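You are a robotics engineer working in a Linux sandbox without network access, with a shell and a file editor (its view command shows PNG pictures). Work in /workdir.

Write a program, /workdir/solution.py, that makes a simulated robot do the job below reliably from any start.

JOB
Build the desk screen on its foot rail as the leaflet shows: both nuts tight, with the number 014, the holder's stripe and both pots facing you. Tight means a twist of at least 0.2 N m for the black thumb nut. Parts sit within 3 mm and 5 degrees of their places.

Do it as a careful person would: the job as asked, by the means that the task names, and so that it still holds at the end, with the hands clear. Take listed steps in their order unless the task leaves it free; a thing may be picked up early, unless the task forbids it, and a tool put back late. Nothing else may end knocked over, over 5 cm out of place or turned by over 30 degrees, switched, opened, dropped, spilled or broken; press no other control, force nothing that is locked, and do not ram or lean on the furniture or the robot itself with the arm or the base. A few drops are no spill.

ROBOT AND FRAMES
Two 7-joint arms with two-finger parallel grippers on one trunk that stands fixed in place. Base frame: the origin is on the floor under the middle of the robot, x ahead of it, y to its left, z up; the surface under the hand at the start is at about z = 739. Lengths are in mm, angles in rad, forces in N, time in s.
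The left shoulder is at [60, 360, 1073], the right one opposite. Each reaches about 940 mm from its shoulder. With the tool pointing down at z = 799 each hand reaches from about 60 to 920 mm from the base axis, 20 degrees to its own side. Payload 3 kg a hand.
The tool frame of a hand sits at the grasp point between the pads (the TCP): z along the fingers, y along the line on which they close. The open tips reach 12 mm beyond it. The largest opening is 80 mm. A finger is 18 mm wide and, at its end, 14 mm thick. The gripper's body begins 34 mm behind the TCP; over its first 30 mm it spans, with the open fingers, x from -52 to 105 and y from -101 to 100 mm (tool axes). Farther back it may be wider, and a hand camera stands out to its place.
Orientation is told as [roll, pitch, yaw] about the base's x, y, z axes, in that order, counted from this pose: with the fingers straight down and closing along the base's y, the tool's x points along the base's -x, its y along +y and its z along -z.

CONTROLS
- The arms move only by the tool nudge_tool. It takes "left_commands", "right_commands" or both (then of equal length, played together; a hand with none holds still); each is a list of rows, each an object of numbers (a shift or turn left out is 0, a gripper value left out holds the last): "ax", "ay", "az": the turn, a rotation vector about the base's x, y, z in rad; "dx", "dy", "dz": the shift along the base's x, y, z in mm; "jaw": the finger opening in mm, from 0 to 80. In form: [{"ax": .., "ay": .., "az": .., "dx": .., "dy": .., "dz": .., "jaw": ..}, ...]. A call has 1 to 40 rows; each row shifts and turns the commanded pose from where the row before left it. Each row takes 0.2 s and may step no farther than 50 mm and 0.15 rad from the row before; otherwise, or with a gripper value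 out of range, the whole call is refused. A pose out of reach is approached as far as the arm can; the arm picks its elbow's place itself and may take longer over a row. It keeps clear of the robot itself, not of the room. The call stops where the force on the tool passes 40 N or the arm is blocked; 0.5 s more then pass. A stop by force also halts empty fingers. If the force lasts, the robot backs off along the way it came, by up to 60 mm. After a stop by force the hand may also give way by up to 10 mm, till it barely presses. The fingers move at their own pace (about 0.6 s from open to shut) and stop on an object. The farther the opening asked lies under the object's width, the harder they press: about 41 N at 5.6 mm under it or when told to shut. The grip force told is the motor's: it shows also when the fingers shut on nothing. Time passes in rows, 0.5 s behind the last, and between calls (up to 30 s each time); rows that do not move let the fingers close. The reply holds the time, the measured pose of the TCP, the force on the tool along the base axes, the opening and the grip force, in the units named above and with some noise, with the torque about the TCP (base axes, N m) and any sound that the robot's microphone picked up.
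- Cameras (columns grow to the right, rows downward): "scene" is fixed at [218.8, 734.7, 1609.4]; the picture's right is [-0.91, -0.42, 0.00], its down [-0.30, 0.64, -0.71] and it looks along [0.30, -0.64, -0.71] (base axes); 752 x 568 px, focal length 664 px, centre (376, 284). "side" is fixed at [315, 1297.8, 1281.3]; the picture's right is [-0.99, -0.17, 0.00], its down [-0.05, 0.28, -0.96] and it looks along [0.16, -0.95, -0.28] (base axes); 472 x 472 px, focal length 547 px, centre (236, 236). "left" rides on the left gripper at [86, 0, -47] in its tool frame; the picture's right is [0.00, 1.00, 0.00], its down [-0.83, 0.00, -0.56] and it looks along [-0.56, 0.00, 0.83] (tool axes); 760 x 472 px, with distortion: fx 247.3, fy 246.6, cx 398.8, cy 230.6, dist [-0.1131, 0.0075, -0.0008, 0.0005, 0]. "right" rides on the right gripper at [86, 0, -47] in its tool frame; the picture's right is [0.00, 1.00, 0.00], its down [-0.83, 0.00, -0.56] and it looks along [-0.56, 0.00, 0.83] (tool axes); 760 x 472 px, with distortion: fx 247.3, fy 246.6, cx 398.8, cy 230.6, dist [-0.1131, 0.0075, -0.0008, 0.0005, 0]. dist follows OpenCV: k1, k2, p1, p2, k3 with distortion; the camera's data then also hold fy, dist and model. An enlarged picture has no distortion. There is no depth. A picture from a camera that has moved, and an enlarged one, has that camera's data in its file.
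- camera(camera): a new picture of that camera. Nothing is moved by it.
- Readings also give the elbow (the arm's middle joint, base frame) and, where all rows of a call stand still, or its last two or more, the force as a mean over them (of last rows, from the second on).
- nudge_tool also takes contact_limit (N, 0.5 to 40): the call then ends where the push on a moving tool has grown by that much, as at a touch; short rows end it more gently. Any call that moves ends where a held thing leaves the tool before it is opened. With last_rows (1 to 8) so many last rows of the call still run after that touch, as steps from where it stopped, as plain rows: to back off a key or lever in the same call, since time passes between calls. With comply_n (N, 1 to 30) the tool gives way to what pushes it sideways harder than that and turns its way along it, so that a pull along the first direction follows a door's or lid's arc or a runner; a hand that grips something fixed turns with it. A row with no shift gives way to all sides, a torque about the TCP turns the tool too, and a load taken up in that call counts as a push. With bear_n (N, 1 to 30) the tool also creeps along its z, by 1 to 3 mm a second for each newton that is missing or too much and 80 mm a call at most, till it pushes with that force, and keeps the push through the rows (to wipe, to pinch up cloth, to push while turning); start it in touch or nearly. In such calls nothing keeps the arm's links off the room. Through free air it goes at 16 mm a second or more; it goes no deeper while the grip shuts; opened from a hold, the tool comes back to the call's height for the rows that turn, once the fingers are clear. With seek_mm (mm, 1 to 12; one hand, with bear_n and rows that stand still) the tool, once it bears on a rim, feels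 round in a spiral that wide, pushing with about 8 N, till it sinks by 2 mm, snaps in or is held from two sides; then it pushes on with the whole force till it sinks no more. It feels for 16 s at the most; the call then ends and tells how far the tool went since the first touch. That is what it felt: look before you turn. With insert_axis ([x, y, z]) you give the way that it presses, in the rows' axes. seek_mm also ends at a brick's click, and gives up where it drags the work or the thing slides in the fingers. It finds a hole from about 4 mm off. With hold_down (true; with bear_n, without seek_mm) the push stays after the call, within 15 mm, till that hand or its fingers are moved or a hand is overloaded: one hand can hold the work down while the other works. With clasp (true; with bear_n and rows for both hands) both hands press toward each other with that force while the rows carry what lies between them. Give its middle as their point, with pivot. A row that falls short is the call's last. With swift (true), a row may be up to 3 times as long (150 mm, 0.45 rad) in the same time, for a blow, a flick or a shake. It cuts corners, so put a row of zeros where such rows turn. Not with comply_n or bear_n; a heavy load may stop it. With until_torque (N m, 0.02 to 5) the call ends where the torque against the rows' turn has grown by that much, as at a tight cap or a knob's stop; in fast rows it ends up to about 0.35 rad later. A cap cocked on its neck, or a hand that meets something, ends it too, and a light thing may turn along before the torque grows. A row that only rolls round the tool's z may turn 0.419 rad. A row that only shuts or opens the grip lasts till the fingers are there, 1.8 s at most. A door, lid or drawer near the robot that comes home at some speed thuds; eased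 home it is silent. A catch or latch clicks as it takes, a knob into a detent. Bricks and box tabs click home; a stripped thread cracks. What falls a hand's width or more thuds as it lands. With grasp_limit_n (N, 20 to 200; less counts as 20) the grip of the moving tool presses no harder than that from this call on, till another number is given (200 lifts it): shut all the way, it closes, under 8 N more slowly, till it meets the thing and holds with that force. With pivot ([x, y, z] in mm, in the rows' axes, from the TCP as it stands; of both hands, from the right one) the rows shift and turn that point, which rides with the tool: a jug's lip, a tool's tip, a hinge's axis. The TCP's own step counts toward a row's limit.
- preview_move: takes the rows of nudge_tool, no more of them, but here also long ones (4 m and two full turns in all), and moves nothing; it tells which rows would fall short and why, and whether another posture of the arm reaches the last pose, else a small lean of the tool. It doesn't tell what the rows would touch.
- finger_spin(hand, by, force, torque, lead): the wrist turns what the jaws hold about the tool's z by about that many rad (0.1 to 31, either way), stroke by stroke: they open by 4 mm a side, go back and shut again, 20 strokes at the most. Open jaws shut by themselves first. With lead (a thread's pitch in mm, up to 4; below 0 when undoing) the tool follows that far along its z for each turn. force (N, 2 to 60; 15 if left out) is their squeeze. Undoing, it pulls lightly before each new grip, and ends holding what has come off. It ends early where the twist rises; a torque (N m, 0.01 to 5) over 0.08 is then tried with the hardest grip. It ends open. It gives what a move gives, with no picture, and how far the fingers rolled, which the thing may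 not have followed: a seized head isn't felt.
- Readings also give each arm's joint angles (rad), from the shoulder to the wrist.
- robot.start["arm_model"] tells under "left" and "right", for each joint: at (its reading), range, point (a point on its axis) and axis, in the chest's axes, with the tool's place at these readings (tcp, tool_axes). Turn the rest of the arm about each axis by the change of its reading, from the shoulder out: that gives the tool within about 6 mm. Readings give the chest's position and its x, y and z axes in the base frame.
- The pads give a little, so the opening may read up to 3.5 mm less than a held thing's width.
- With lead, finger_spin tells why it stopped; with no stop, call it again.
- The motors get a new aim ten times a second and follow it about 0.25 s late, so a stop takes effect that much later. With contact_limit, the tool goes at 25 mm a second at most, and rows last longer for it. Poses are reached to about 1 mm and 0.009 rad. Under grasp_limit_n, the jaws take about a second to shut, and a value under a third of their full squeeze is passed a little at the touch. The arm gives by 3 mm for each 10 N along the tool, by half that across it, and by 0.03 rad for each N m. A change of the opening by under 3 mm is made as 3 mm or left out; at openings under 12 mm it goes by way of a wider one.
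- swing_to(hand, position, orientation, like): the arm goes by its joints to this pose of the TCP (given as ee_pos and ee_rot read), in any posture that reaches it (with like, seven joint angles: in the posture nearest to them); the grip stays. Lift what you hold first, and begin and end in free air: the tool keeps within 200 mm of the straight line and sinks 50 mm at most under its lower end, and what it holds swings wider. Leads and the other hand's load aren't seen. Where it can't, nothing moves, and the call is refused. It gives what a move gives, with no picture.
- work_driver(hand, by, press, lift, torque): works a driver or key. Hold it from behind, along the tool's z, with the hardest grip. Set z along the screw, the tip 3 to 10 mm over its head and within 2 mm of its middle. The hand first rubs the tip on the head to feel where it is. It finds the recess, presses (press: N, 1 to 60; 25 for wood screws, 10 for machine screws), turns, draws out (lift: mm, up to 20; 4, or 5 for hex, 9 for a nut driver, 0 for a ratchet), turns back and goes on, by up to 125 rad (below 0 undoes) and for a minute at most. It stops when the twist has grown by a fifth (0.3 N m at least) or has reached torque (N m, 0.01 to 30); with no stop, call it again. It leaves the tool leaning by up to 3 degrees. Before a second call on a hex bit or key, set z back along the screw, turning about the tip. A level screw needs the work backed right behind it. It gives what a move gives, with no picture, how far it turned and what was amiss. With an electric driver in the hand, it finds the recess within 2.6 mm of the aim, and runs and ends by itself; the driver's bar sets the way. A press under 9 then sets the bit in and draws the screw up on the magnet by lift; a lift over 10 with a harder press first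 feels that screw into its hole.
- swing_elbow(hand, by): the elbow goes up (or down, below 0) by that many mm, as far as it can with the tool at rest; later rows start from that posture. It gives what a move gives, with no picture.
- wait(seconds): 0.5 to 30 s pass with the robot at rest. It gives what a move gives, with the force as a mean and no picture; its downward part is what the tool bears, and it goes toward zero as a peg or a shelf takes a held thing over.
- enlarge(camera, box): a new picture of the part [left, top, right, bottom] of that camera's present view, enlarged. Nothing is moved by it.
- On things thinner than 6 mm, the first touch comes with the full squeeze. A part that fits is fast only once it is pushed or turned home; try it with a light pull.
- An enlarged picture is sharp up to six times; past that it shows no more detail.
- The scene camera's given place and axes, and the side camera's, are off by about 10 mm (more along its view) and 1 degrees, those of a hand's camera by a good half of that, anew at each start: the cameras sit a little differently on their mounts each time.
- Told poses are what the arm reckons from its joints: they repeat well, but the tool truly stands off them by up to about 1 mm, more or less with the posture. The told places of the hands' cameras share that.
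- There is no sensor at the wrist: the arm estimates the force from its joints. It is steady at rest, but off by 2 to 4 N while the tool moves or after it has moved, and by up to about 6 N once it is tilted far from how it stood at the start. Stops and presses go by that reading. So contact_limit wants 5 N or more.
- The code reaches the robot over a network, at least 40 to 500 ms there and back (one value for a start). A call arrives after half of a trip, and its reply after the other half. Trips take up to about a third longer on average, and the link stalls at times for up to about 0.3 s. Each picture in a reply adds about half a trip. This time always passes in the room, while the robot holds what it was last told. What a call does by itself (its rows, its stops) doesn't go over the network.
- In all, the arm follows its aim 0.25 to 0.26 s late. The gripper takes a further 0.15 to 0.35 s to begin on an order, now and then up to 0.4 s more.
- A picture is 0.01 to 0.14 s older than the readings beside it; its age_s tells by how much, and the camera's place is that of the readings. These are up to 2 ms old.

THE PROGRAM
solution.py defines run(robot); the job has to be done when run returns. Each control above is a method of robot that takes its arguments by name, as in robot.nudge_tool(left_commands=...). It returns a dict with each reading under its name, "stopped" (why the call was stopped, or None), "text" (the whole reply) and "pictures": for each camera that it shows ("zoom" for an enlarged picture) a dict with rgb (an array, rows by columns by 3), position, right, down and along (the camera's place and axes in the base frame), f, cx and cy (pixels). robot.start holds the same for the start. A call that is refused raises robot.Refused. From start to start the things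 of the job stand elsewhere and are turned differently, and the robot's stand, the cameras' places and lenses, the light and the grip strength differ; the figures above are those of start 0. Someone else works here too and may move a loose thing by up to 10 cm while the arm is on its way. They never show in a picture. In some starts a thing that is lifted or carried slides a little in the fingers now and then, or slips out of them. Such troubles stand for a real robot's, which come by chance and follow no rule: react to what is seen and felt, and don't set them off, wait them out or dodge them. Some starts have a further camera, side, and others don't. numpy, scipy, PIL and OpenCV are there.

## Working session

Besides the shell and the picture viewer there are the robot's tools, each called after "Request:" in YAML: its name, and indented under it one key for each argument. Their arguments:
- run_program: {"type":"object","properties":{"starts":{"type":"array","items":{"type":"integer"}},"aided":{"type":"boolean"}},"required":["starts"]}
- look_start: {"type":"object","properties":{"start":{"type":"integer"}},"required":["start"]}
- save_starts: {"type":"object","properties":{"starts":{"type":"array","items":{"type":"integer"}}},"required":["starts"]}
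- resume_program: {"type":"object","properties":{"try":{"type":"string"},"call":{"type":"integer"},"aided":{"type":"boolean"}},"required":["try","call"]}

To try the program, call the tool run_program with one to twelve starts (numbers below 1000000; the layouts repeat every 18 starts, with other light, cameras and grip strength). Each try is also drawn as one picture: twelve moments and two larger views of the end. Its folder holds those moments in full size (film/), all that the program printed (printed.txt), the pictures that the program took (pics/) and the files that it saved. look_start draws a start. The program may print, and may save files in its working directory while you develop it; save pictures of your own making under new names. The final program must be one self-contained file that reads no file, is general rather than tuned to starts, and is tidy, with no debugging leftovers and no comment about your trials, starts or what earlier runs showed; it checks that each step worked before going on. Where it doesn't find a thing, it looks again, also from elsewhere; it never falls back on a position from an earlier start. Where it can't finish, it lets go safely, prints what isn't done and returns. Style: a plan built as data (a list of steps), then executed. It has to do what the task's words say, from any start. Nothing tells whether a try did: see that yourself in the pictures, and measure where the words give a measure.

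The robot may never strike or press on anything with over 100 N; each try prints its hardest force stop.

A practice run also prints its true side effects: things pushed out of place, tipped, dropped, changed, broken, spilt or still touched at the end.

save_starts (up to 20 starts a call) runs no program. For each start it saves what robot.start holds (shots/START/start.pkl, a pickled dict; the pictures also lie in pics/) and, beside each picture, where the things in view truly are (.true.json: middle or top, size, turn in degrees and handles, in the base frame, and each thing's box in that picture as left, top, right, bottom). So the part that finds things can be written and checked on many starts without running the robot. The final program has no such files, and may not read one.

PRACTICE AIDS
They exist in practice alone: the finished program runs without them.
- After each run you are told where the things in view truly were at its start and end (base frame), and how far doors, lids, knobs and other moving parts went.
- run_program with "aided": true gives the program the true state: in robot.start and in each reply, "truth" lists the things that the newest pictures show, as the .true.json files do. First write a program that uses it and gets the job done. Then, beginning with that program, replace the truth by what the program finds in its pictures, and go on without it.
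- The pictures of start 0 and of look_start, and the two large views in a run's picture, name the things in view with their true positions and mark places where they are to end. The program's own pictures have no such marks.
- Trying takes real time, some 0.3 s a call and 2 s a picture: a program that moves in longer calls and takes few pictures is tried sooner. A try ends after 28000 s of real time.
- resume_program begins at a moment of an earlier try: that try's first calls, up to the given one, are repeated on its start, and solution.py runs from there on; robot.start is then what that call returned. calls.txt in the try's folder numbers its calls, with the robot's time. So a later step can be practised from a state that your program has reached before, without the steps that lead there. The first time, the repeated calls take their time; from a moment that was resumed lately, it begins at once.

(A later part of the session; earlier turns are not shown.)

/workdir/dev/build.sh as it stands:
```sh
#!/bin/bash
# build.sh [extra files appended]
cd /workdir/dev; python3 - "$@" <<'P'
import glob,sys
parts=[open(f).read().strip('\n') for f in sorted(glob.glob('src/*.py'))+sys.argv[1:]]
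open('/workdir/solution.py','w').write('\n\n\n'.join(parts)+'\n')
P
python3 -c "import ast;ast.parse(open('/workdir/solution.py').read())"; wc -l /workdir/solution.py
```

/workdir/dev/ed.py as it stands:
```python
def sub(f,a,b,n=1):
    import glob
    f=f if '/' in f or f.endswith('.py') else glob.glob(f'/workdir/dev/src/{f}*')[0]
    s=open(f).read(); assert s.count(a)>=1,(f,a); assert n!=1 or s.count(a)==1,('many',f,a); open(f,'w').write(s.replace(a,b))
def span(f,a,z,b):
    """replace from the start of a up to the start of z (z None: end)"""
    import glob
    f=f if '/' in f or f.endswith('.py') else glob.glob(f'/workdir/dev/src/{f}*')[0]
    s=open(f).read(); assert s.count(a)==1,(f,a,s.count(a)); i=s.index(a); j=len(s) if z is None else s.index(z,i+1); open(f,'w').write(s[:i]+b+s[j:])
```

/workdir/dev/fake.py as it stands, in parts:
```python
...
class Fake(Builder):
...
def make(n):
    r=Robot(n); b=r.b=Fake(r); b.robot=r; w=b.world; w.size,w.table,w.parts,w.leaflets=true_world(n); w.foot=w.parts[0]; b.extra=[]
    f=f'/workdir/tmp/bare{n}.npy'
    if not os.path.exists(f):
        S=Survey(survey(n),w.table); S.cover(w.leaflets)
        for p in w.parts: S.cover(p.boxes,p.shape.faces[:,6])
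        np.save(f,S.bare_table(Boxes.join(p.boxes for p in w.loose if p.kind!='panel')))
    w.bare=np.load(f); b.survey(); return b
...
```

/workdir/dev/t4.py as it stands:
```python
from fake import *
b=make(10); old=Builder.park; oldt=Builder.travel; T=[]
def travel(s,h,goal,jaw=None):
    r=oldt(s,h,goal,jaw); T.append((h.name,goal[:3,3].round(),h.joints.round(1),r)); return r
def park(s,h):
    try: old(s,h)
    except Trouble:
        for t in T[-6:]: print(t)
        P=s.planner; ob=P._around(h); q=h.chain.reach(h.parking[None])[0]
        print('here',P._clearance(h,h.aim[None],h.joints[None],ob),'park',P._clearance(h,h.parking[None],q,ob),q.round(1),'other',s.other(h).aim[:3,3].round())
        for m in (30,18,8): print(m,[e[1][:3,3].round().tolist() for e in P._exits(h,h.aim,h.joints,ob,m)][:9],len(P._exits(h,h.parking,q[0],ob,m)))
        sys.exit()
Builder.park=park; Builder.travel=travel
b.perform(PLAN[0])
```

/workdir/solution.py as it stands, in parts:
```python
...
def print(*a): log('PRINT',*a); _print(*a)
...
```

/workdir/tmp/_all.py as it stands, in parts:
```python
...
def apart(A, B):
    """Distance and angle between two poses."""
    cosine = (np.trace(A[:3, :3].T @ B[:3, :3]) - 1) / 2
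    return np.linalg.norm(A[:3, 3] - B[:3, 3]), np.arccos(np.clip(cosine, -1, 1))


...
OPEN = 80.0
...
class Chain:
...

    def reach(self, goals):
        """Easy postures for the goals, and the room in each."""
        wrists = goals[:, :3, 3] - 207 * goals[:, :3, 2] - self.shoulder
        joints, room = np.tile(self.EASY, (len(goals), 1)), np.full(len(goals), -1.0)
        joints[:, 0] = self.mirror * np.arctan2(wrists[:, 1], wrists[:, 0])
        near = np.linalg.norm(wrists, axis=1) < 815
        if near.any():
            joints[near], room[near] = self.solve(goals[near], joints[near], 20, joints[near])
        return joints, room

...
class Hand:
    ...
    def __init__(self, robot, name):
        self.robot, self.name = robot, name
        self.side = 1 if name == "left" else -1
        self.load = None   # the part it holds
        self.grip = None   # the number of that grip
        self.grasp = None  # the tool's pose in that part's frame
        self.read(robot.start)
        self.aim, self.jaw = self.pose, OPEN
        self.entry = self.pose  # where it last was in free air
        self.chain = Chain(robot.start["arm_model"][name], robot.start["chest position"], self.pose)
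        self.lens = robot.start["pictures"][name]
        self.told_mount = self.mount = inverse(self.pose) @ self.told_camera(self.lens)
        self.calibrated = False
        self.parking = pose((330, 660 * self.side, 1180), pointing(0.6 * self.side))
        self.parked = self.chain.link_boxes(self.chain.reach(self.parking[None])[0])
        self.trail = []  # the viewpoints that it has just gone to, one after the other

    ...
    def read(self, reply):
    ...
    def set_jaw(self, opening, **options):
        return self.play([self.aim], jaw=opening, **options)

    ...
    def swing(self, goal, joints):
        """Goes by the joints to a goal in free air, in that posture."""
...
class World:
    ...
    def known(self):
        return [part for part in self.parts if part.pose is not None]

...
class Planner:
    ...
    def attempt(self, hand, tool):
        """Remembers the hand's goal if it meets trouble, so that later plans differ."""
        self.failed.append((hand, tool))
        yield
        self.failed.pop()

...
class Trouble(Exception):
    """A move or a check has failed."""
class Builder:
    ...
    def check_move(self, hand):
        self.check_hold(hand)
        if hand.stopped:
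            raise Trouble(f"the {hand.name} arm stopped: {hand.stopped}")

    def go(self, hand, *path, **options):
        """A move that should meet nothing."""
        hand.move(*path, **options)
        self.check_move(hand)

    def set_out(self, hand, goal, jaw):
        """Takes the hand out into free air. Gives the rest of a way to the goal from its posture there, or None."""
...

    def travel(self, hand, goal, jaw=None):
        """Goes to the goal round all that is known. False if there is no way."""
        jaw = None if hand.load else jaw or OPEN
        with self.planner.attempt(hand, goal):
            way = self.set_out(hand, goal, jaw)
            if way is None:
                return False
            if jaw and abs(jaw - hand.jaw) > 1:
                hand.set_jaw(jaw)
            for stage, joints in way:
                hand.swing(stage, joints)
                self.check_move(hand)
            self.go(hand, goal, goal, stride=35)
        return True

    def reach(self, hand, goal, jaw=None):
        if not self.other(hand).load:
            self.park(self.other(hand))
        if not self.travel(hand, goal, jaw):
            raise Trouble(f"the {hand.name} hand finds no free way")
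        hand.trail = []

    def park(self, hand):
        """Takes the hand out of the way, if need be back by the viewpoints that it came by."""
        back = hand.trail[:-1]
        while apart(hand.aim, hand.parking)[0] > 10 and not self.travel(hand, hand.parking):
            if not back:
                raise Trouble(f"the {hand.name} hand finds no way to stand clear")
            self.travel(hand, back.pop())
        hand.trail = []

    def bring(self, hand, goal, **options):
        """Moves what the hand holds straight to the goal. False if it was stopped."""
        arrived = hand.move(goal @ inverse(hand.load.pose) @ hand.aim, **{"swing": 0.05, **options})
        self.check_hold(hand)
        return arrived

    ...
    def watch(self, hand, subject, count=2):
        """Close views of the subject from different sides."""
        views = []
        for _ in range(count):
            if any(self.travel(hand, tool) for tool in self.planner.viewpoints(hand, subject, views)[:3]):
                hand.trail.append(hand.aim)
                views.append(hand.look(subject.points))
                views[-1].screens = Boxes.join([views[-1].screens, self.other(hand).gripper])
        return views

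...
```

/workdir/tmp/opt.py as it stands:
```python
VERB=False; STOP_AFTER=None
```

```bash
cd /workdir/dev; python3 - <<'E'
from ed import *
sub('40',"# the viewpoints that it has just gone to, one after the other","# the ways by which it has just gone to viewpoints: start, stages and goal")
sub('70','''                hand.trail.append(hand.aim)
''','')
span('70','    def travel(self','    def reach(','''    def follow(self, hand, stages, goal):
        for stage, joints in stages:
            hand.swing(stage, joints)
            self.check_move(hand)
        self.go(hand, goal, goal, stride=35)

    def travel(self, hand, goal, jaw=None):
        """Goes to the goal round all that is known. False if there is no way."""
        start, jaw = hand.aim, None if hand.load else jaw or OPEN
        with self.planner.attempt(hand, goal):
            way = self.set_out(hand, goal, jaw)
            if way is None:
                return False
            if jaw and abs(jaw - hand.jaw) > 1:
                hand.set_jaw(jaw)
            hand.trail.append((start, [(hand.aim, hand.joints), *way], goal))
            self.follow(hand, way, goal)
        return True

''')
span('70','    def park(self, hand):','    def bring(','''    def park(self, hand):
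        """Takes the hand out of the way, if need be back the way that it came."""
        while apart(hand.aim, hand.parking)[0] > 10 and not self.travel(hand, hand.parking):
            if not hand.trail or apart(hand.aim, hand.trail[-1][2])[0] > 5:
                raise Trouble(f"the {hand.name} hand finds no way to stand clear")
            start, (*stages, (last, _)), _ = hand.trail.pop()
            self.go(hand, last, stride=35)
            self.follow(hand, stages[::-1], start)
        hand.trail = []

''')
s=open('t4.py').read().replace("b=make(10);","del Fake.slide_in; b=make(10);"); open('t4.py','w').write(s+"\nprint(sum(1 for t in T if not t[3] and abs(t[1][1])==660),'retraced')\n")
E
python3 t4.py | cut -c1-200 | grep -v SEAT | uniq -c; ./build.sh hooks.py ../tmp/opt.py; awk 'length>120' src/*.py | head -3
```

```text
      9 left post: the post doesn't go in
      1 2 retraced
2700 /workdir/solution.py
```

```bash
cd /workdir/dev; ./build.sh; cd ..; cp -r dev/src tmp/src_ctx10b; python3 -c "import ast;ast.parse(open('solution.py').read());print('ok')"; grep -n -i "open(\|pickle\|imwrite\|trial\|debug\|start [0-9]\|truth" solution.py | head; grep -n "print(" solution.py; head -32 solution.py; tail -28 solution.py; md5sum solution.py
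```

```text
2518 /workdir/solution.py
ok
785:def footprint(boxes):
947:        return ndimage.binary_closing(((flat == 2).sum(0) > (flat == 1).sum(0)) | footprint(movable.grown(8)))
1733:        room = CELL * ndimage.distance_transform_edt(world.bare & ~footprint(others[heights.min(1) < 50]))
1737:            tall, height = footprint(others[heights.max(1) > 42]), 2 * np.abs(up) @ shape.hull.half[0]
2477:                print(f"{step.name}: {trouble}")
2514:        print(f"The work was broken off: {error!r}")
2518:    print("Not done: " + ", ".join(undone) if undone else "The desk screen is built.")
"""Builds the desk screen on its foot rail as the leaflet shows.

PLAN lists the leaflet's steps. The hands' cameras survey the table, and models of the parts are fitted to the
pictures (World). For each step the Planner chooses a hand, a grip and a free way, if need be by way of the table.
The Builder carries that out: it sights the held part over its seat, lowers it by feel and checks that it is in.
"""
import itertools
from contextlib import contextmanager, suppress
from dataclasses import dataclass
from functools import cached_property

import cv2
import numpy as np
from scipy import ndimage
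from scipy.spatial.transform import Rotation


# ---------------------------------------------------------------- poses and boxes

X, Y, Z = np.eye(3)


def unit(v):
    v = np.asarray(v, float)
    return v / (np.linalg.norm(v, axis=-1, keepdims=True) + 1e-12)


def pose(p=(0, 0, 0), R=None):
    """A 4 x 4 pose from a place and a rotation matrix."""
    T = np.eye(4)
    T[:3, 3] = p
    if R is not None:
    def stand_clear(self):
        """Sets down what the hands still hold and takes them out of the way."""
        for hand in sorted(self.hands, key=lambda hand: hand.load is None):
            with suppress(Trouble, self.robot.Refused):
                if hand.load:
                    self.advance(hand.load, LAST_STEP[hand.load.kind], True)
            with suppress(Trouble, self.robot.Refused):
                if hand.load:
                    drop = lowest(hand.load.shape, hand.load.pose) - self.world.table + 3
                    hand.move(shifted(hand.aim, -drop * Z), stride=4, contact_limit=6)
                if hand.jaw == 0:
                    self.release(hand)
                self.park(hand)


def run(robot):
    builder = Builder(robot)
    try:
        builder.search()
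        for _ in range(3):
            if not all(builder.perform(step) for step in PLAN) or builder.review():
                break
    except Exception as error:
        print(f"The work was broken off: {error!r}")
    builder.stand_clear()
    undone = [step.name for step in PLAN if not builder.part_of(step)]
    undone += [f"tightening the {name}" for name in builder.slack]
    print("Not done: " + ", ".join(undone) if undone else "The desk screen is built.")
fb14613c28a0f0df72ae0806e1c5d511  solution.py
```

Request:
run_program:
  starts: [102,103,104,105,106,107,108,109,110,111,112,113]

```text
start 102: the program ran to its end; ended at 1949 s after 1014 calls; force stops 0; side effects: none; picture: runs/036_start102/film.png
truly, at the start (base frame, mm): grooved post middle [585.0, -218.0, 864.0], turned 109.0 degrees; grooved post middle [671.0, -431.0, 864.0], turned -164.0 degrees; cloth panel middle [564.0, 461.0, 800.0], turned 12.0 degrees; cloth panel middle [578.0, 397.0, 800.0], turned 12.0 degrees; pocket rail middle [546.0, 57.0, 763.0], turned 89.0 degrees; green pen cup middle [617.0, -42.0, 784.0], turned -91.0 degrees; orange clip caddy middle [420.0, -289.0, 766.0], turned 88.0 degrees; top rail middle [486.0, 8.0, 755.0], turned -93.0 degrees; blue number holder middle [384.0, -104.0, 761.0], turned 87.0 degrees; figure zero tile middle [417.0, 121.0, 777.0], turned -81.0 degrees; figure one tile middle [425.0, 65.0, 777.0], turned -81.0 degrees; figure four tile middle [407.0, 181.0, 777.0], turned -81.0 degrees; black thumb nut middle [495.0, -386.0, 756.0], turned 45.0 degrees; black thumb nut middle [692.0, -102.0, 756.0], turned -108.0 degrees; holder rest middle [420.0, -82.0, 756.0], turned -90.0 degrees; post board middle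 [706.0, -333.0, 763.0], turned -90.0 degrees
truly, at the end (base frame, mm): grooved post middle [664.0, 218.0, 879.0], turned 87.0 degrees; grooved post middle [662.0, -164.0, 879.0], turned -93.0 degrees; cloth panel middle [663.0, 28.0, 924.0], turned 90.0 degrees; cloth panel middle [663.0, 27.0, 808.0], turned -90.0 degrees; pocket rail middle [658.0, 28.0, 866.0], turned -90.0 degrees; green pen cup middle [631.0, -66.0, 840.0], turned -90.0 degrees; orange clip caddy middle [630.0, 121.0, 857.0], turned -90.0 degrees; top rail middle [663.0, 27.0, 976.0], turned -90.0 degrees; blue number holder middle [663.0, 27.0, 985.0], turned -91.0 degrees; figure zero tile middle [664.0, 64.0, 1010.0], turned -90.0 degrees; figure one tile middle [664.0, 28.0, 1010.0], turned -91.0 degrees; figure four tile middle [663.0, -11.0, 1010.0], turned -91.0 degrees; black thumb nut middle [662.0, -164.0, 990.0], turned -118.0 degrees; black thumb nut middle [664.0, 218.0, 990.0], turned -166.0 degrees
right post: the nut isn't under the hand
upper panel: the panel has slipped out of the fingers
The desk screen is built.

start 103: the program ran to its end; ended at 2633 s after 1551 calls; force stops 0; side effects: none; picture: runs/036_start103/film.png
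truly, at the start (base frame, mm): grooved post middle [343.0, -213.0, 870.0], turned 173.0 degrees; grooved post middle [666.0, -37.0, 870.0], turned 0.0 degrees; cloth panel middle [461.0, 529.0, 799.0], turned 10.0 degrees; cloth panel middle [473.0, 458.0, 799.0], turned 10.0 degrees; pocket rail middle [425.0, 77.0, 758.0], turned -81.0 degrees; green pen cup middle [491.0, -193.0, 781.0], turned -15.0 degrees; orange clip caddy middle [550.0, -388.0, 762.0], turned -95.0 degrees; top rail middle [679.0, 142.0, 749.0], turned -81.0 degrees; blue number holder middle [335.0, -64.0, 759.0], turned -91.0 degrees; figure zero tile middle [289.0, 266.0, 773.0], turned -92.0 degrees; figure one tile middle [288.0, 204.0, 773.0], turned -92.0 degrees; figure four tile middle [291.0, 333.0, 773.0], turned -92.0 degrees; black thumb nut middle [623.0, 95.0, 750.0], turned 90.0 degrees; black thumb nut middle [512.0, -283.0, 750.0], turned 30.0 degrees; panel stand middle [467.0, 494.0, 759.0], turned -80.0 degrees; tile stand middle [289.0, 266.0, 750.0], turned -92.0 degrees
truly, at the end (base frame, mm): grooved post middle [579.0, -82.0, 886.0], turned -85.0 degrees; grooved post middle [533.0, 337.0, 886.0], turned -86.0 degrees; cloth panel middle [556.0, 127.0, 807.0], turned -84.0 degrees; cloth panel middle [556.0, 128.0, 936.0], turned -84.0 degrees; pocket rail middle [550.0, 127.0, 872.0], turned -84.0 degrees; green pen cup middle [491.0, -193.0, 781.0], turned -15.0 degrees; orange clip caddy middle [508.0, 226.0, 862.0], turned -84.0 degrees; top rail middle [556.0, 128.0, 993.0], turned -84.0 degrees; blue number holder middle [556.0, 128.0, 1003.0], turned -84.0 degrees; figure zero tile middle [552.0, 169.0, 1031.0], turned -84.0 degrees; figure one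 tile middle [556.0, 130.0, 1031.0], turned -83.0 degrees; figure four tile middle [561.0, 88.0, 1031.0], turned -83.0 degrees; black thumb nut middle [579.0, -82.0, 1008.0], turned 146.0 degrees; black thumb nut middle [533.0, 337.0, 1008.0], turned 126.0 degrees
top rail: the top rail has slipped out of the fingers
tile 0: the tile 0 isn't under the hand
caddy: the caddy isn't where it was
caddy: the caddy isn't where it was
caddy: the caddy isn't where it was
caddy: the caddy isn't where it was
caddy: the caddy isn't where it was
caddy: the caddy isn't where it was
caddy: the caddy isn't where it was
caddy: the caddy isn't where it was
caddy: the caddy isn't where it was
Not done: caddy, cup

start 104: the program ran to its end; ended at 2459 s after 1256 calls; force stops 0; side effects: none; picture: runs/036_start104/film.png
truly, at the start (base frame, mm): grooved post middle [784.0, -135.0, 861.0], turned -171.0 degrees; grooved post middle [655.0, -337.0, 861.0], turned 36.0 degrees; cloth panel middle [431.0, 480.0, 791.0], turned 22.0 degrees; cloth panel middle [459.0, 414.0, 791.0], turned 22.0 degrees; pocket rail middle [516.0, 66.0, 750.0], turned -74.0 degrees; green pen cup middle [735.0, 135.0, 773.0], turned 8.0 degrees; orange clip caddy middle [481.0, -289.0, 754.0], turned 142.0 degrees; top rail middle [454.0, -1.0, 742.0], turned -79.0 degrees; blue number holder middle [414.0, -121.0, 754.0], turned -81.0 degrees; figure zero tile middle [363.0, 130.0, 765.0], turned -77.0 degrees; figure one tile middle [377.0, 70.0, 765.0], turned -77.0 degrees; figure four tile middle [348.0, 194.0, 765.0], turned -77.0 degrees; black thumb nut middle [639.0, -414.0, 743.0], turned -153.0 degrees; black thumb nut middle [579.0, -316.0, 743.0], turned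 -127.0 degrees; post board middle [719.0, -251.0, 750.0], turned -77.0 degrees; holder rest middle [414.0, -121.0, 743.0], turned -81.0 degrees
truly, at the end (base frame, mm): grooved post middle [640.0, -114.0, 877.0], turned -78.0 degrees; grooved post middle [544.0, 292.0, 877.0], turned 100.0 degrees; cloth panel middle [592.0, 89.0, 927.0], turned -77.0 degrees; cloth panel middle [592.0, 89.0, 800.0], turned -77.0 degrees; pocket rail middle [586.0, 88.0, 863.0], turned -77.0 degrees; green pen cup middle [582.0, -17.0, 835.0], turned -77.0 degrees; orange clip caddy middle [533.0, 180.0, 854.0], turned -77.0 degrees; top rail middle [591.0, 89.0, 983.0], turned 103.0 degrees; blue number holder middle [592.0, 89.0, 993.0], turned -77.0 degrees; figure zero tile middle [582.0, 128.0, 1021.0], turned -77.0 degrees; figure one tile middle [592.0, 90.0, 1021.0], turned -76.0 degrees; figure four tile middle [602.0, 49.0, 1021.0], turned -77.0 degrees; black thumb nut middle [544.0, 292.0, 999.0], turned 71.0 degrees; black thumb nut middle [640.0, -114.0, 999.0], turned -25.0 degrees
top rail: the top rail has slipped out of the fingers
top rail: the top rail has slipped out of the fingers
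caddy: the fingers have missed the caddy
The desk screen is built.

start 105: the program ran to its end; ended at 1891 s after 1039 calls; force stops 0; side effects: none; picture: runs/036_start105/film.png
truly, at the start (base frame, mm): grooved post middle [684.0, -271.0, 868.0], turned -3.0 degrees; grooved post middle [722.0, -364.0, 868.0], turned 87.0 degrees; cloth panel middle [522.0, 513.0, 797.0], turned 19.0 degrees; cloth panel middle [545.0, 444.0, 797.0], turned 19.0 degrees; pocket rail middle [483.0, 109.0, 755.0], turned -85.0 degrees; green pen cup middle [531.0, -190.0, 779.0], turned -49.0 degrees; orange clip caddy middle [714.0, -143.0, 759.0], turned -168.0 degrees; top rail middle [434.0, 37.0, 747.0], turned -85.0 degrees; blue number holder middle [366.0, -146.0, 756.0], turned -111.0 degrees; figure zero tile middle [363.0, 163.0, 771.0], turned -80.0 degrees; figure one tile middle [374.0, 102.0, 771.0], turned -80.0 degrees; figure four tile middle [352.0, 230.0, 771.0], turned -80.0 degrees; black thumb nut middle [440.0, -261.0, 748.0], turned 78.0 degrees; black thumb nut middle [551.0, -68.0, 748.0], turned 25.0 degrees; panel stand middle [533.0, 478.0, 756.0], turned -71.0 degrees; post board middle [633.0, -314.0, 755.0], turned -82.0 degrees
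truly, at the end (base frame, mm): grooved post middle [619.0, -120.0, 885.0], turned 92.0 degrees; grooved post middle [583.0, 305.0, 885.0], turned 92.0 degrees; cloth panel middle [601.0, 93.0, 936.0], turned -85.0 degrees; cloth panel middle [601.0, 93.0, 806.0], turned -85.0 degrees; pocket rail middle [595.0, 92.0, 871.0], turned -85.0 degrees; green pen cup middle [575.0, -14.0, 842.0], turned -85.0 degrees; orange clip caddy middle [555.0, 193.0, 861.0], turned -85.0 degrees; top rail middle [602.0, 94.0, 993.0], turned -85.0 degrees; blue number holder middle [603.0, 94.0, 1003.0], turned -85.0 degrees; figure zero tile middle [599.0, 136.0, 1032.0], turned -85.0 degrees; figure one tile middle [603.0, 95.0, 1032.0], turned -85.0 degrees; figure four tile middle [607.0, 53.0, 1032.0], turned -85.0 degrees; black thumb nut middle [583.0, 305.0, 1009.0], turned -19.0 degrees; black thumb nut middle [619.0, -120.0, 1009.0], turned 63.0 degrees
The desk screen is built.

start 106: the program ran to its end; ended at 1996 s after 1063 calls; force stops 0; side effects: none; picture: runs/036_start106/film.png
truly, at the start (base frame, mm): grooved post middle [914.0, -351.0, 755.0], turned -45.0 degrees; grooved post middle [646.0, -374.0, 854.0], turned -9.0 degrees; cloth panel middle [477.0, 503.0, 791.0], turned 13.0 degrees; cloth panel middle [491.0, 440.0, 791.0], turned 13.0 degrees; pocket rail middle [595.0, 193.0, 754.0], turned -69.0 degrees; green pen cup middle [548.0, -264.0, 774.0], turned 61.0 degrees; orange clip caddy middle [680.0, -278.0, 757.0], turned -100.0 degrees; top rail middle [511.0, 49.0, 746.0], turned -76.0 degrees; blue number holder middle [476.0, -106.0, 757.0], turned -71.0 degrees; figure zero tile middle [423.0, 106.0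, 768.0], turned -66.0 degrees; figure one tile middle [446.0, 55.0, 768.0], turned -66.0 degrees; figure four tile middle [399.0, 161.0, 768.0], turned -66.0 degrees; black thumb nut middle [846.0, 37.0, 747.0], turned -163.0 degrees; black thumb nut middle [826.0, -382.0, 747.0], turned -74.0 degrees; tile stand middle [423.0, 106.0, 747.0], turned -66.0 degrees; holder rest middle [476.0, -106.0, 747.0], turned -71.0 degrees
truly, at the end (base frame, mm): grooved post middle [732.0, -74.0, 869.0], turned -77.0 degrees; grooved post middle [634.0, 292.0, 869.0], turned 102.0 degrees; cloth panel middle [683.0, 109.0, 914.0], turned -75.0 degrees; cloth panel middle [683.0, 109.0, 799.0], turned -75.0 degrees; pocket rail middle [678.0, 107.0, 856.0], turned -75.0 degrees; green pen cup middle [677.0, 11.0, 830.0], turned -75.0 degrees; orange clip caddy middle [628.0, 189.0, 847.0], turned -75.0 degrees; top rail middle [684.0, 110.0, 965.0], turned -75.0 degrees; blue number holder middle [684.0, 109.0, 974.0], turned -75.0 degrees; figure zero tile middle [674.0, 145.0, 999.0], turned -74.0 degrees; figure one tile middle [684.0, 110.0, 999.0], turned -74.0 degrees; figure four tile middle [694.0, 73.0, 999.0], turned -75.0 degrees; black thumb nut middle [634.0, 292.0, 979.0], turned 129.0 degrees; black thumb nut middle [732.0, -74.0, 979.0], turned -108.0 degrees
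caddy: the right arm stopped: stopped (right hand): the held thing left the tool; the commanded pose is now the measured one
caddy: the caddy has slipped out of the fingers
The desk screen is built.

start 107: the program ran to its end; ended at 2351 s after 1060 calls; force stops 0; side effects: none; picture: runs/036_start107/film.png
truly, at the start (base frame, mm): grooved post middle [706.0, -221.0, 859.0], turned -57.0 degrees; grooved post middle [388.0, -232.0, 859.0], turned -20.0 degrees; cloth panel middle [722.0, 354.0, 794.0], turned -26.0 degrees; cloth panel middle [693.0, 295.0, 794.0], turned -26.0 degrees; pocket rail middle [569.0, 62.0, 756.0], turned -111.0 degrees; green pen cup middle [505.0, -432.0, 777.0], turned -62.0 degrees; orange clip caddy middle [387.0, -334.0, 760.0], turned -81.0 degrees; top rail middle [471.0, 8.0, 748.0], turned -106.0 degrees; blue number holder middle [395.0, -4.0, 759.0], turned -110.0 degrees; figure zero tile middle [449.0, 178.0, 770.0], turned -103.0 degrees; figure one tile middle [436.0, 122.0, 770.0], turned -103.0 degrees; figure four tile middle [462.0, 237.0, 770.0], turned -103.0 degrees; black thumb nut middle [443.0, -254.0, 749.0], turned 134.0 degrees; black thumb nut middle [594.0, -152.0, 749.0], turned 111.0 degrees; tile stand middle [449.0, 178.0, 749.0], turned -103.0 degrees; post board middle [610.0, -390.0, 756.0], turned -104.0 degrees
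truly, at the end (base frame, mm): grooved post middle [607.0, -217.0, 874.0], turned -106.0 degrees; grooved post middle [701.0, 158.0, 874.0], turned -106.0 degrees; cloth panel middle [654.0, -30.0, 802.0], turned -104.0 degrees; cloth panel middle [653.0, -30.0, 920.0], turned -104.0 degrees; pocket rail middle [649.0, -28.0, 861.0], turned -104.0 degrees; green pen cup middle [600.0, -113.0, 834.0], turned -104.0 degrees; orange clip caddy middle [644.0, 70.0, 851.0], turned -104.0 degrees; top rail middle [654.0, -29.0, 972.0], turned -104.0 degrees; blue number holder middle [654.0, -30.0, 981.0], turned -104.0 degrees; figure zero tile middle [661.0, 7.0, 1007.0], turned -104.0 degrees; figure one tile middle [654.0, -29.0, 1007.0], turned -104.0 degrees; figure four tile middle [645.0, -67.0, 1007.0], turned -105.0 degrees; black thumb nut middle [701.0, 158.0, 986.0], turned 134.0 degrees; black thumb nut middle [607.0, -217.0, 986.0], turned -19.0 degrees
The desk screen is built.

start 108: the program ran to its end; ended at 2806 s after 1269 calls; force stops 0; side effects: none; picture: runs/036_start108/film.png
truly, at the start (base frame, mm): grooved post middle [614.0, -480.0, 871.0], turned 180.0 degrees; grooved post middle [644.0, -410.0, 871.0], turned 63.0 degrees; cloth panel middle [607.0, 304.0, 798.0], turned 0.0 degrees; cloth panel middle [607.0, 229.0, 798.0], turned 0.0 degrees; pocket rail middle [448.0, -55.0, 755.0], turned -101.0 degrees; green pen cup middle [424.0, -415.0, 779.0], turned 70.0 degrees; orange clip caddy middle [717.0, -234.0, 759.0], turned -57.0 degrees; top rail middle [394.0, -66.0, 747.0], turned -101.0 degrees; blue number holder middle [487.0, -142.0, 752.0], turned -76.0 degrees; figure zero tile middle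 [349.0, 71.0, 771.0], turned -104.0 degrees; figure one tile middle [334.0, 9.0, 771.0], turned -104.0 degrees; figure four tile middle [366.0, 138.0, 771.0], turned -104.0 degrees; black thumb nut middle [456.0, -264.0, 748.0], turned -9.0 degrees; black thumb nut middle [606.0, -591.0, 748.0], turned 126.0 degrees; tile stand middle [349.0, 71.0, 747.0], turned -104.0 degrees; post board middle [534.0, -477.0, 755.0], turned -102.0 degrees
truly, at the end (base frame, mm): grooved post middle [612.0, 97.0, 888.0], turned -105.0 degrees; grooved post middle [520.0, -328.0, 888.0], turned 75.0 degrees; cloth panel middle [566.0, -115.0, 807.0], turned -102.0 degrees; cloth panel middle [566.0, -115.0, 939.0], turned -102.0 degrees; pocket rail middle [560.0, -113.0, 873.0], turned -102.0 degrees; green pen cup middle [509.0, -211.0, 843.0], turned -102.0 degrees; orange clip caddy middle [552.0, -3.0, 863.0], turned -102.0 degrees; top rail middle [567.0, -114.0, 998.0], turned -102.0 degrees; blue number holder middle [566.0, -113.0, 1008.0], turned -102.0 degrees; figure zero tile middle [575.0, -71.0, 1037.0], turned -102.0 degrees; figure one tile middle [566.0, -113.0, 1037.0], turned -102.0 degrees; figure four tile middle [558.0, -155.0, 1037.0], turned -102.0 degrees; black thumb nut middle [520.0, -328.0, 1014.0], turned 22.0 degrees; black thumb nut middle [612.0, 97.0, 1014.0], turned 137.0 degrees
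right nut: the right arm stopped: stopped in row 2 (right hand): the force on the tool changed by as much as was asked; the commanded pose now lies on the row's line, as far along as the tool got
right nut: the right arm stopped: stopped in row 2 (right hand): the force on the tool changed by as much as was asked; the commanded pose now lies on the row's line, as far along as the tool got
The desk screen is built.

start 109: the program ran to its end; ended at 2165 s after 1149 calls; force stops 0; side effects: none; picture: runs/036_start109/film.png
truly, at the start (base frame, mm): grooved post middle [591.0, -45.0, 868.0], turned -119.0 degrees; grooved post middle [750.0, -389.0, 881.0], turned 3.0 degrees; cloth panel middle [687.0, 422.0, 799.0], turned 3.0 degrees; cloth panel middle [690.0, 351.0, 799.0], turned 3.0 degrees; pocket rail middle [540.0, 20.0, 758.0], turned -100.0 degrees; green pen cup middle [354.0, -418.0, 781.0], turned -63.0 degrees; orange clip caddy middle [522.0, -466.0, 762.0], turned 128.0 degrees; top rail middle [491.0, 59.0, 750.0], turned -96.0 degrees; blue number holder middle [598.0, 58.0, 756.0], turned -94.0 degrees; figure zero tile middle [431.0, 194.0, 773.0], turned -104.0 degrees; figure one tile middle [417.0, 135.0, 773.0], turned -104.0 degrees; figure four tile middle [447.0, 258.0, 773.0], turned -104.0 degrees; black thumb nut middle [483.0, -224.0, 751.0], turned 74.0 degrees; black thumb nut middle [360.0, -253.0, 751.0], turned 64.0 degrees; tile stand middle [431.0, 194.0, 750.0], turned -104.0 degrees; panel stand middle [688.0, 386.0, 759.0], turned -87.0 degrees
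truly, at the end (base frame, mm): grooved post middle [693.0, 205.0, 885.0], turned -102.0 degrees; grooved post middle [624.0, -205.0, 885.0], turned 78.0 degrees; cloth panel middle [658.0, 0.0, 807.0], turned -99.0 degrees; cloth panel middle [658.0, 0.0, 934.0], turned -99.0 degrees; pocket rail middle [653.0, 1.0, 871.0], turned -99.0 degrees; green pen cup middle [608.0, -95.0, 842.0], turned -99.0 degrees; orange clip caddy middle [640.0, 106.0, 861.0], turned -99.0 degrees; top rail middle [658.0, 1.0, 990.0], turned -100.0 degrees; blue number holder middle [658.0, 0.0, 1000.0], turned -100.0 degrees; figure zero tile middle [665.0, 40.0, 1028.0], turned -100.0 degrees; figure one tile middle [658.0, 1.0, 1028.0], turned -100.0 degrees; figure four tile middle [651.0, -40.0, 1028.0], turned -99.0 degrees; black thumb nut middle [693.0, 205.0, 1005.0], turned -92.0 degrees; black thumb nut middle [624.0, -205.0, 1005.0], turned -54.0 degrees
pocket rail: the pocket rail has slipped out of the fingers
pocket rail: the pocket rail has slipped out of the fingers
tile 0: the tile 0 has slipped out of the fingers
tile 0: the tile 0 has slipped out of the fingers
cup: the right arm stopped: stopped in row 3 (right hand): the held thing left the tool; the commanded pose is now the measured one
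cup: the cup has slipped out of the fingers
The desk screen is built.

start 110: the program ran to its end; ended at 2214 s after 1180 calls; force stops 0; side effects: none; picture: runs/036_start110/film.png
truly, at the start (base frame, mm): grooved post middle [568.0, -117.0, 854.0], turned -146.0 degrees; grooved post middle [614.0, -224.0, 751.0], turned -66.0 degrees; cloth panel middle [513.0, 416.0, 791.0], turned 28.0 degrees; cloth panel middle [544.0, 359.0, 791.0], turned 28.0 degrees; pocket rail middle [498.0, 16.0, 753.0], turned -80.0 degrees; green pen cup middle [708.0, -36.0, 774.0], turned 167.0 degrees; orange clip caddy middle [622.0, -397.0, 757.0], turned 65.0 degrees; top rail middle [442.0, 24.0, 746.0], turned -81.0 degrees; blue number holder middle [555.0, 72.0, 751.0], turned -96.0 degrees; figure zero tile middle [351.0, 146.0, 767.0], turned -72.0 degrees; figure one tile middle [368.0, 93.0, 767.0], turned -72.0 degrees; figure four tile middle [333.0, 203.0, 767.0], turned -72.0 degrees; black thumb nut middle [499.0, -259.0, 747.0], turned -103.0 degrees; black thumb nut middle [507.0, -366.0, 747.0], turned -88.0 degrees; panel stand middle [528.0, 387.0, 754.0], turned -62.0 degrees; tile stand middle [351.0, 146.0, 747.0], turned -72.0 degrees
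truly, at the end (base frame, mm): grooved post middle [582.0, 224.0, 869.0], turned -82.0 degrees; grooved post middle [651.0, -149.0, 869.0], turned -82.0 degrees; cloth panel middle [617.0, 37.0, 798.0], turned -79.0 degrees; cloth panel middle [616.0, 38.0, 914.0], turned -79.0 degrees; pocket rail middle [611.0, 37.0, 856.0], turned -79.0 degrees; green pen cup middle [603.0, -59.0, 830.0], turned -79.0 degrees; orange clip caddy middle [567.0, 122.0, 847.0], turned -79.0 degrees; top rail middle [617.0, 37.0, 965.0], turned -79.0 degrees; blue number holder middle [617.0, 37.0, 974.0], turned -79.0 degrees; figure zero tile middle [610.0, 73.0, 999.0], turned -80.0 degrees; figure one tile middle [617.0, 38.0, 999.0], turned -79.0 degrees; figure four tile middle [624.0, 1.0, 999.0], turned -79.0 degrees; black thumb nut middle [582.0, 224.0, 979.0], turned -91.0 degrees; black thumb nut middle [651.0, -149.0, 979.0], turned -31.0 degrees
right nut: the nut isn't where it was
holder: the holder has slipped out of the fingers
The desk screen is built.

start 111: the program ran to its end; ended at 2045 s after 1128 calls; force stops 0; side effects: none; picture: runs/036_start111/film.png
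truly, at the start (base frame, mm): grooved post middle [668.0, -6.0, 778.0], turned 10.0 degrees; grooved post middle [744.0, 39.0, 869.0], turned 127.0 degrees; cloth panel middle [534.0, 555.0, 795.0], turned 24.0 degrees; cloth panel middle [564.0, 486.0, 795.0], turned 24.0 degrees; pocket rail middle [564.0, 150.0, 752.0], turned -78.0 degrees; green pen cup middle [608.0, -213.0, 776.0], turned 27.0 degrees; orange clip caddy middle [494.0, -161.0, 756.0], turned 75.0 degrees; top rail middle [493.0, 147.0, 743.0], turned -80.0 degrees; blue number holder middle [637.0, 13.0, 749.0], turned 115.0 degrees; figure zero tile middle [414.0, 233.0, 768.0], turned -81.0 degrees; figure one tile middle [424.0, 169.0, 768.0], turned -81.0 degrees; figure four tile middle [403.0, 302.0, 768.0], turned -81.0 degrees; black thumb nut middle [613.0, -331.0, 744.0], turned 167.0 degrees; black thumb nut middle [641.0, -132.0, 744.0], turned -31.0 degrees; tile stand middle [414.0, 233.0, 744.0], turned -81.0 degrees; panel stand middle [549.0, 520.0, 753.0], turned -66.0 degrees
truly, at the end (base frame, mm): grooved post middle [713.0, -60.0, 886.0], turned -83.0 degrees; grooved post middle [637.0, 375.0, 886.0], turned 97.0 degrees; cloth panel middle [675.0, 157.0, 804.0], turned -80.0 degrees; cloth panel middle [675.0, 158.0, 939.0], turned -80.0 degrees; pocket rail middle [669.0, 157.0, 871.0], turned -80.0 degrees; green pen cup middle [658.0, 45.0, 841.0], turned -80.0 degrees; orange clip caddy middle [619.0, 257.0, 861.0], turned -80.0 degrees; top rail middle [675.0, 158.0, 998.0], turned -80.0 degrees; blue number holder middle [676.0, 158.0, 1009.0], turned -80.0 degrees; figure zero tile middle [668.0, 200.0, 1038.0], turned -80.0 degrees; figure one tile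 middle [676.0, 159.0, 1038.0], turned -80.0 degrees; figure four tile middle [684.0, 115.0, 1038.0], turned -80.0 degrees; black thumb nut middle [713.0, -60.0, 1015.0], turned -39.0 degrees; black thumb nut middle [637.0, 375.0, 1015.0], turned 179.0 degrees
The desk screen is built.

start 112: the program ran to its end; ended at 2037 s after 1014 calls; force stops 0; side effects: none; picture: runs/036_start112/film.png
truly, at the start (base frame, mm): grooved post middle [442.0, -432.0, 870.0], turned 161.0 degrees; grooved post middle [587.0, -538.0, 870.0], turned -87.0 degrees; cloth panel middle [612.0, 294.0, 802.0], turned -10.0 degrees; cloth panel middle [600.0, 225.0, 802.0], turned -10.0 degrees; pocket rail middle [515.0, -35.0, 761.0], turned -107.0 degrees; green pen cup middle [316.0, -464.0, 783.0], turned -46.0 degrees; orange clip caddy middle [785.0, -410.0, 765.0], turned -131.0 degrees; top rail middle [397.0, -99.0, 753.0], turned -97.0 degrees; blue number holder middle [325.0, -150.0, 764.0], turned -99.0 degrees; figure zero tile middle [357.0, 83.0, 776.0], turned -104.0 degrees; figure one tile middle [342.0, 25.0, 776.0], turned -104.0 degrees; figure four tile middle [372.0, 147.0, 776.0], turned -104.0 degrees; black thumb nut middle [678.0, -340.0, 754.0], turned -63.0 degrees; black thumb nut middle [735.0, -252.0, 754.0], turned -68.0 degrees; post board middle [591.0, -439.0, 761.0], turned -97.0 degrees; panel stand middle [606.0, 259.0, 762.0], turned -100.0 degrees
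truly, at the end (base frame, mm): grooved post middle [565.0, -280.0, 886.0], turned -100.0 degrees; grooved post middle [615.0, 128.0, 886.0], turned -100.0 degrees; cloth panel middle [590.0, -75.0, 810.0], turned -97.0 degrees; cloth panel middle [590.0, -75.0, 935.0], turned -97.0 degrees; pocket rail middle [584.0, -75.0, 872.0], turned -97.0 degrees; green pen cup middle [544.0, -170.0, 844.0], turned -97.0 degrees; orange clip caddy middle [567.0, 28.0, 863.0], turned -97.0 degrees; top rail middle [589.0, -75.0, 990.0], turned -97.0 degrees; blue number holder middle [590.0, -75.0, 1000.0], turned -97.0 degrees; figure zero tile middle [595.0, -36.0, 1027.0], turned -97.0 degrees; figure one tile middle [590.0, -74.0, 1027.0], turned -97.0 degrees; figure four tile middle [585.0, -115.0, 1027.0], turned -97.0 degrees; black thumb nut middle [565.0, -280.0, 1005.0], turned 92.0 degrees; black thumb nut middle [615.0, 128.0, 1005.0], turned 46.0 degrees
The desk screen is built.

start 113: the program ran to its end; ended at 1602 s after 845 calls; force stops 0; side effects: none; picture: runs/036_start113/film.png
truly, at the start (base frame, mm): grooved post middle [744.0, 19.0, 874.0], turned -26.0 degrees; grooved post middle [480.0, -280.0, 874.0], turned -91.0 degrees; cloth panel middle [526.0, 590.0, 801.0], turned 8.0 degrees; cloth panel middle [537.0, 516.0, 801.0], turned 8.0 degrees; pocket rail middle [467.0, 179.0, 758.0], turned -88.0 degrees; green pen cup middle [547.0, -31.0, 782.0], turned 13.0 degrees; orange clip caddy middle [674.0, -318.0, 762.0], turned -124.0 degrees; top rail middle [407.0, 161.0, 749.0], turned -87.0 degrees; blue number holder middle [608.0, 113.0, 761.0], turned -20.0 degrees; figure zero tile middle [326.0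, 260.0, 774.0], turned -84.0 degrees; figure one tile middle [332.0, 197.0, 774.0], turned -84.0 degrees; figure four tile middle [319.0, 329.0, 774.0], turned -84.0 degrees; black thumb nut middle [502.0, -166.0, 750.0], turned 180.0 degrees; black thumb nut middle [377.0, -301.0, 750.0], turned -152.0 degrees; panel stand middle [532.0, 553.0, 759.0], turned -82.0 degrees; post board middle [688.0, -66.0, 758.0], turned -100.0 degrees
truly, at the end (base frame, mm): grooved post middle [575.0, 363.0, 891.0], turned -87.0 degrees; grooved post middle [602.0, -72.0, 891.0], turned -89.0 degrees; cloth panel middle [589.0, 146.0, 809.0], turned -86.0 degrees; cloth panel middle [537.0, 516.0, 801.0], turned 8.0 degrees; pocket rail middle [582.0, 146.0, 876.0], turned -86.0 degrees; green pen cup middle [366.0, -147.0, 782.0], turned 94.0 degrees; orange clip caddy middle [674.0, -318.0, 762.0], turned -124.0 degrees; top rail middle [407.0, 161.0, 749.0], turned -87.0 degrees; blue number holder middle [527.0, -317.0, 756.0], turned 3.0 degrees; figure zero tile middle [326.0, 260.0, 774.0], turned -84.0 degrees; figure one tile middle [332.0, 197.0, 774.0], turned -84.0 degrees; figure four tile middle [319.0, 329.0, 774.0], turned -84.0 degrees; black thumb nut middle [502.0, -166.0, 750.0], turned 180.0 degrees; black thumb nut middle [377.0, -301.0, 750.0], turned -152.0 degrees
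upper panel: the panel isn't where it was
upper panel: no panel is in sight
upper panel: the panel isn't where it was
upper panel: no panel is in sight
upper panel: the panel isn't where it was
upper panel: the panel isn't where it was
upper panel: the panel isn't where it was
upper panel: the panel isn't where it was
upper panel: the panel isn't where it was
Not done: upper panel, top rail, left nut, right nut, holder, tile 0, tile 1, tile 4, caddy, cup
```

```bash
cd /workdir; md5sum solution.py; ls runs | tail -15; wc -l dev/src/*; cat dev/build.sh; cat tmp/opt.py; cat runs/036_start113/printed.txt; echo ----; cat runs/036_start103/printed.txt
```

```text
fb14613c28a0f0df72ae0806e1c5d511  solution.py
035_start96
035_start97
035_start98
036_start102
036_start103
036_start104
036_start105
036_start106
036_start107
036_start108
036_start109
036_start110
036_start111
036_start112
036_start113
    15 dev/src/00_head.py
   145 dev/src/10_geometry.py
   134 dev/src/20_shape.py
   137 dev/src/25_parts.py
    34 dev/src/26_steps.py
    93 dev/src/27_grips.py
   196 dev/src/30_fit.py
   243 dev/src/35_survey.py
   229 dev/src/37_find.py
   243 dev/src/40_arm.py
    72 dev/src/50_world.py
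    44 dev/src/55_subject.py
   364 dev/src/60_plan.py
   528 dev/src/70_skills.py
    13 dev/src/80_run.py
  2490 total
#!/bin/bash
# build.sh [extra files appended]
cd /workdir/dev; python3 - "$@" <<'P'
import glob,sys
parts=[open(f).read().strip('\n') for f in sorted(glob.glob('src/*.py'))+sys.argv[1:]]
open('/workdir/solution.py','w').write('\n\n\n'.join(parts)+'\n')
P
python3 -c "import ast;ast.parse(open('/workdir/solution.py').read())"; wc -l /workdir/solution.py
VERB=False; STOP_AFTER=None
upper panel: the panel isn't where it was
upper panel: no panel is in sight
upper panel: the panel isn't where it was
upper panel: no panel is in sight
upper panel: the panel isn't where it was
upper panel: the panel isn't where it was
upper panel: the panel isn't where it was
upper panel: the panel isn't where it was
upper panel: the panel isn't where it was
Not done: upper panel, top rail, left nut, right nut, holder, tile 0, tile 1, tile 4, caddy, cup
----
top rail: the top rail has slipped out of the fingers
tile 0: the tile 0 isn't under the hand
caddy: the caddy isn't where it was
caddy: the caddy isn't where it was
caddy: the caddy isn't where it was
caddy: the caddy isn't where it was
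caddy: the caddy isn't where it was
caddy: the caddy isn't where it was
caddy: the caddy isn't where it was
caddy: the caddy isn't where it was
caddy: the caddy isn't where it was
Not done: caddy, cup
```

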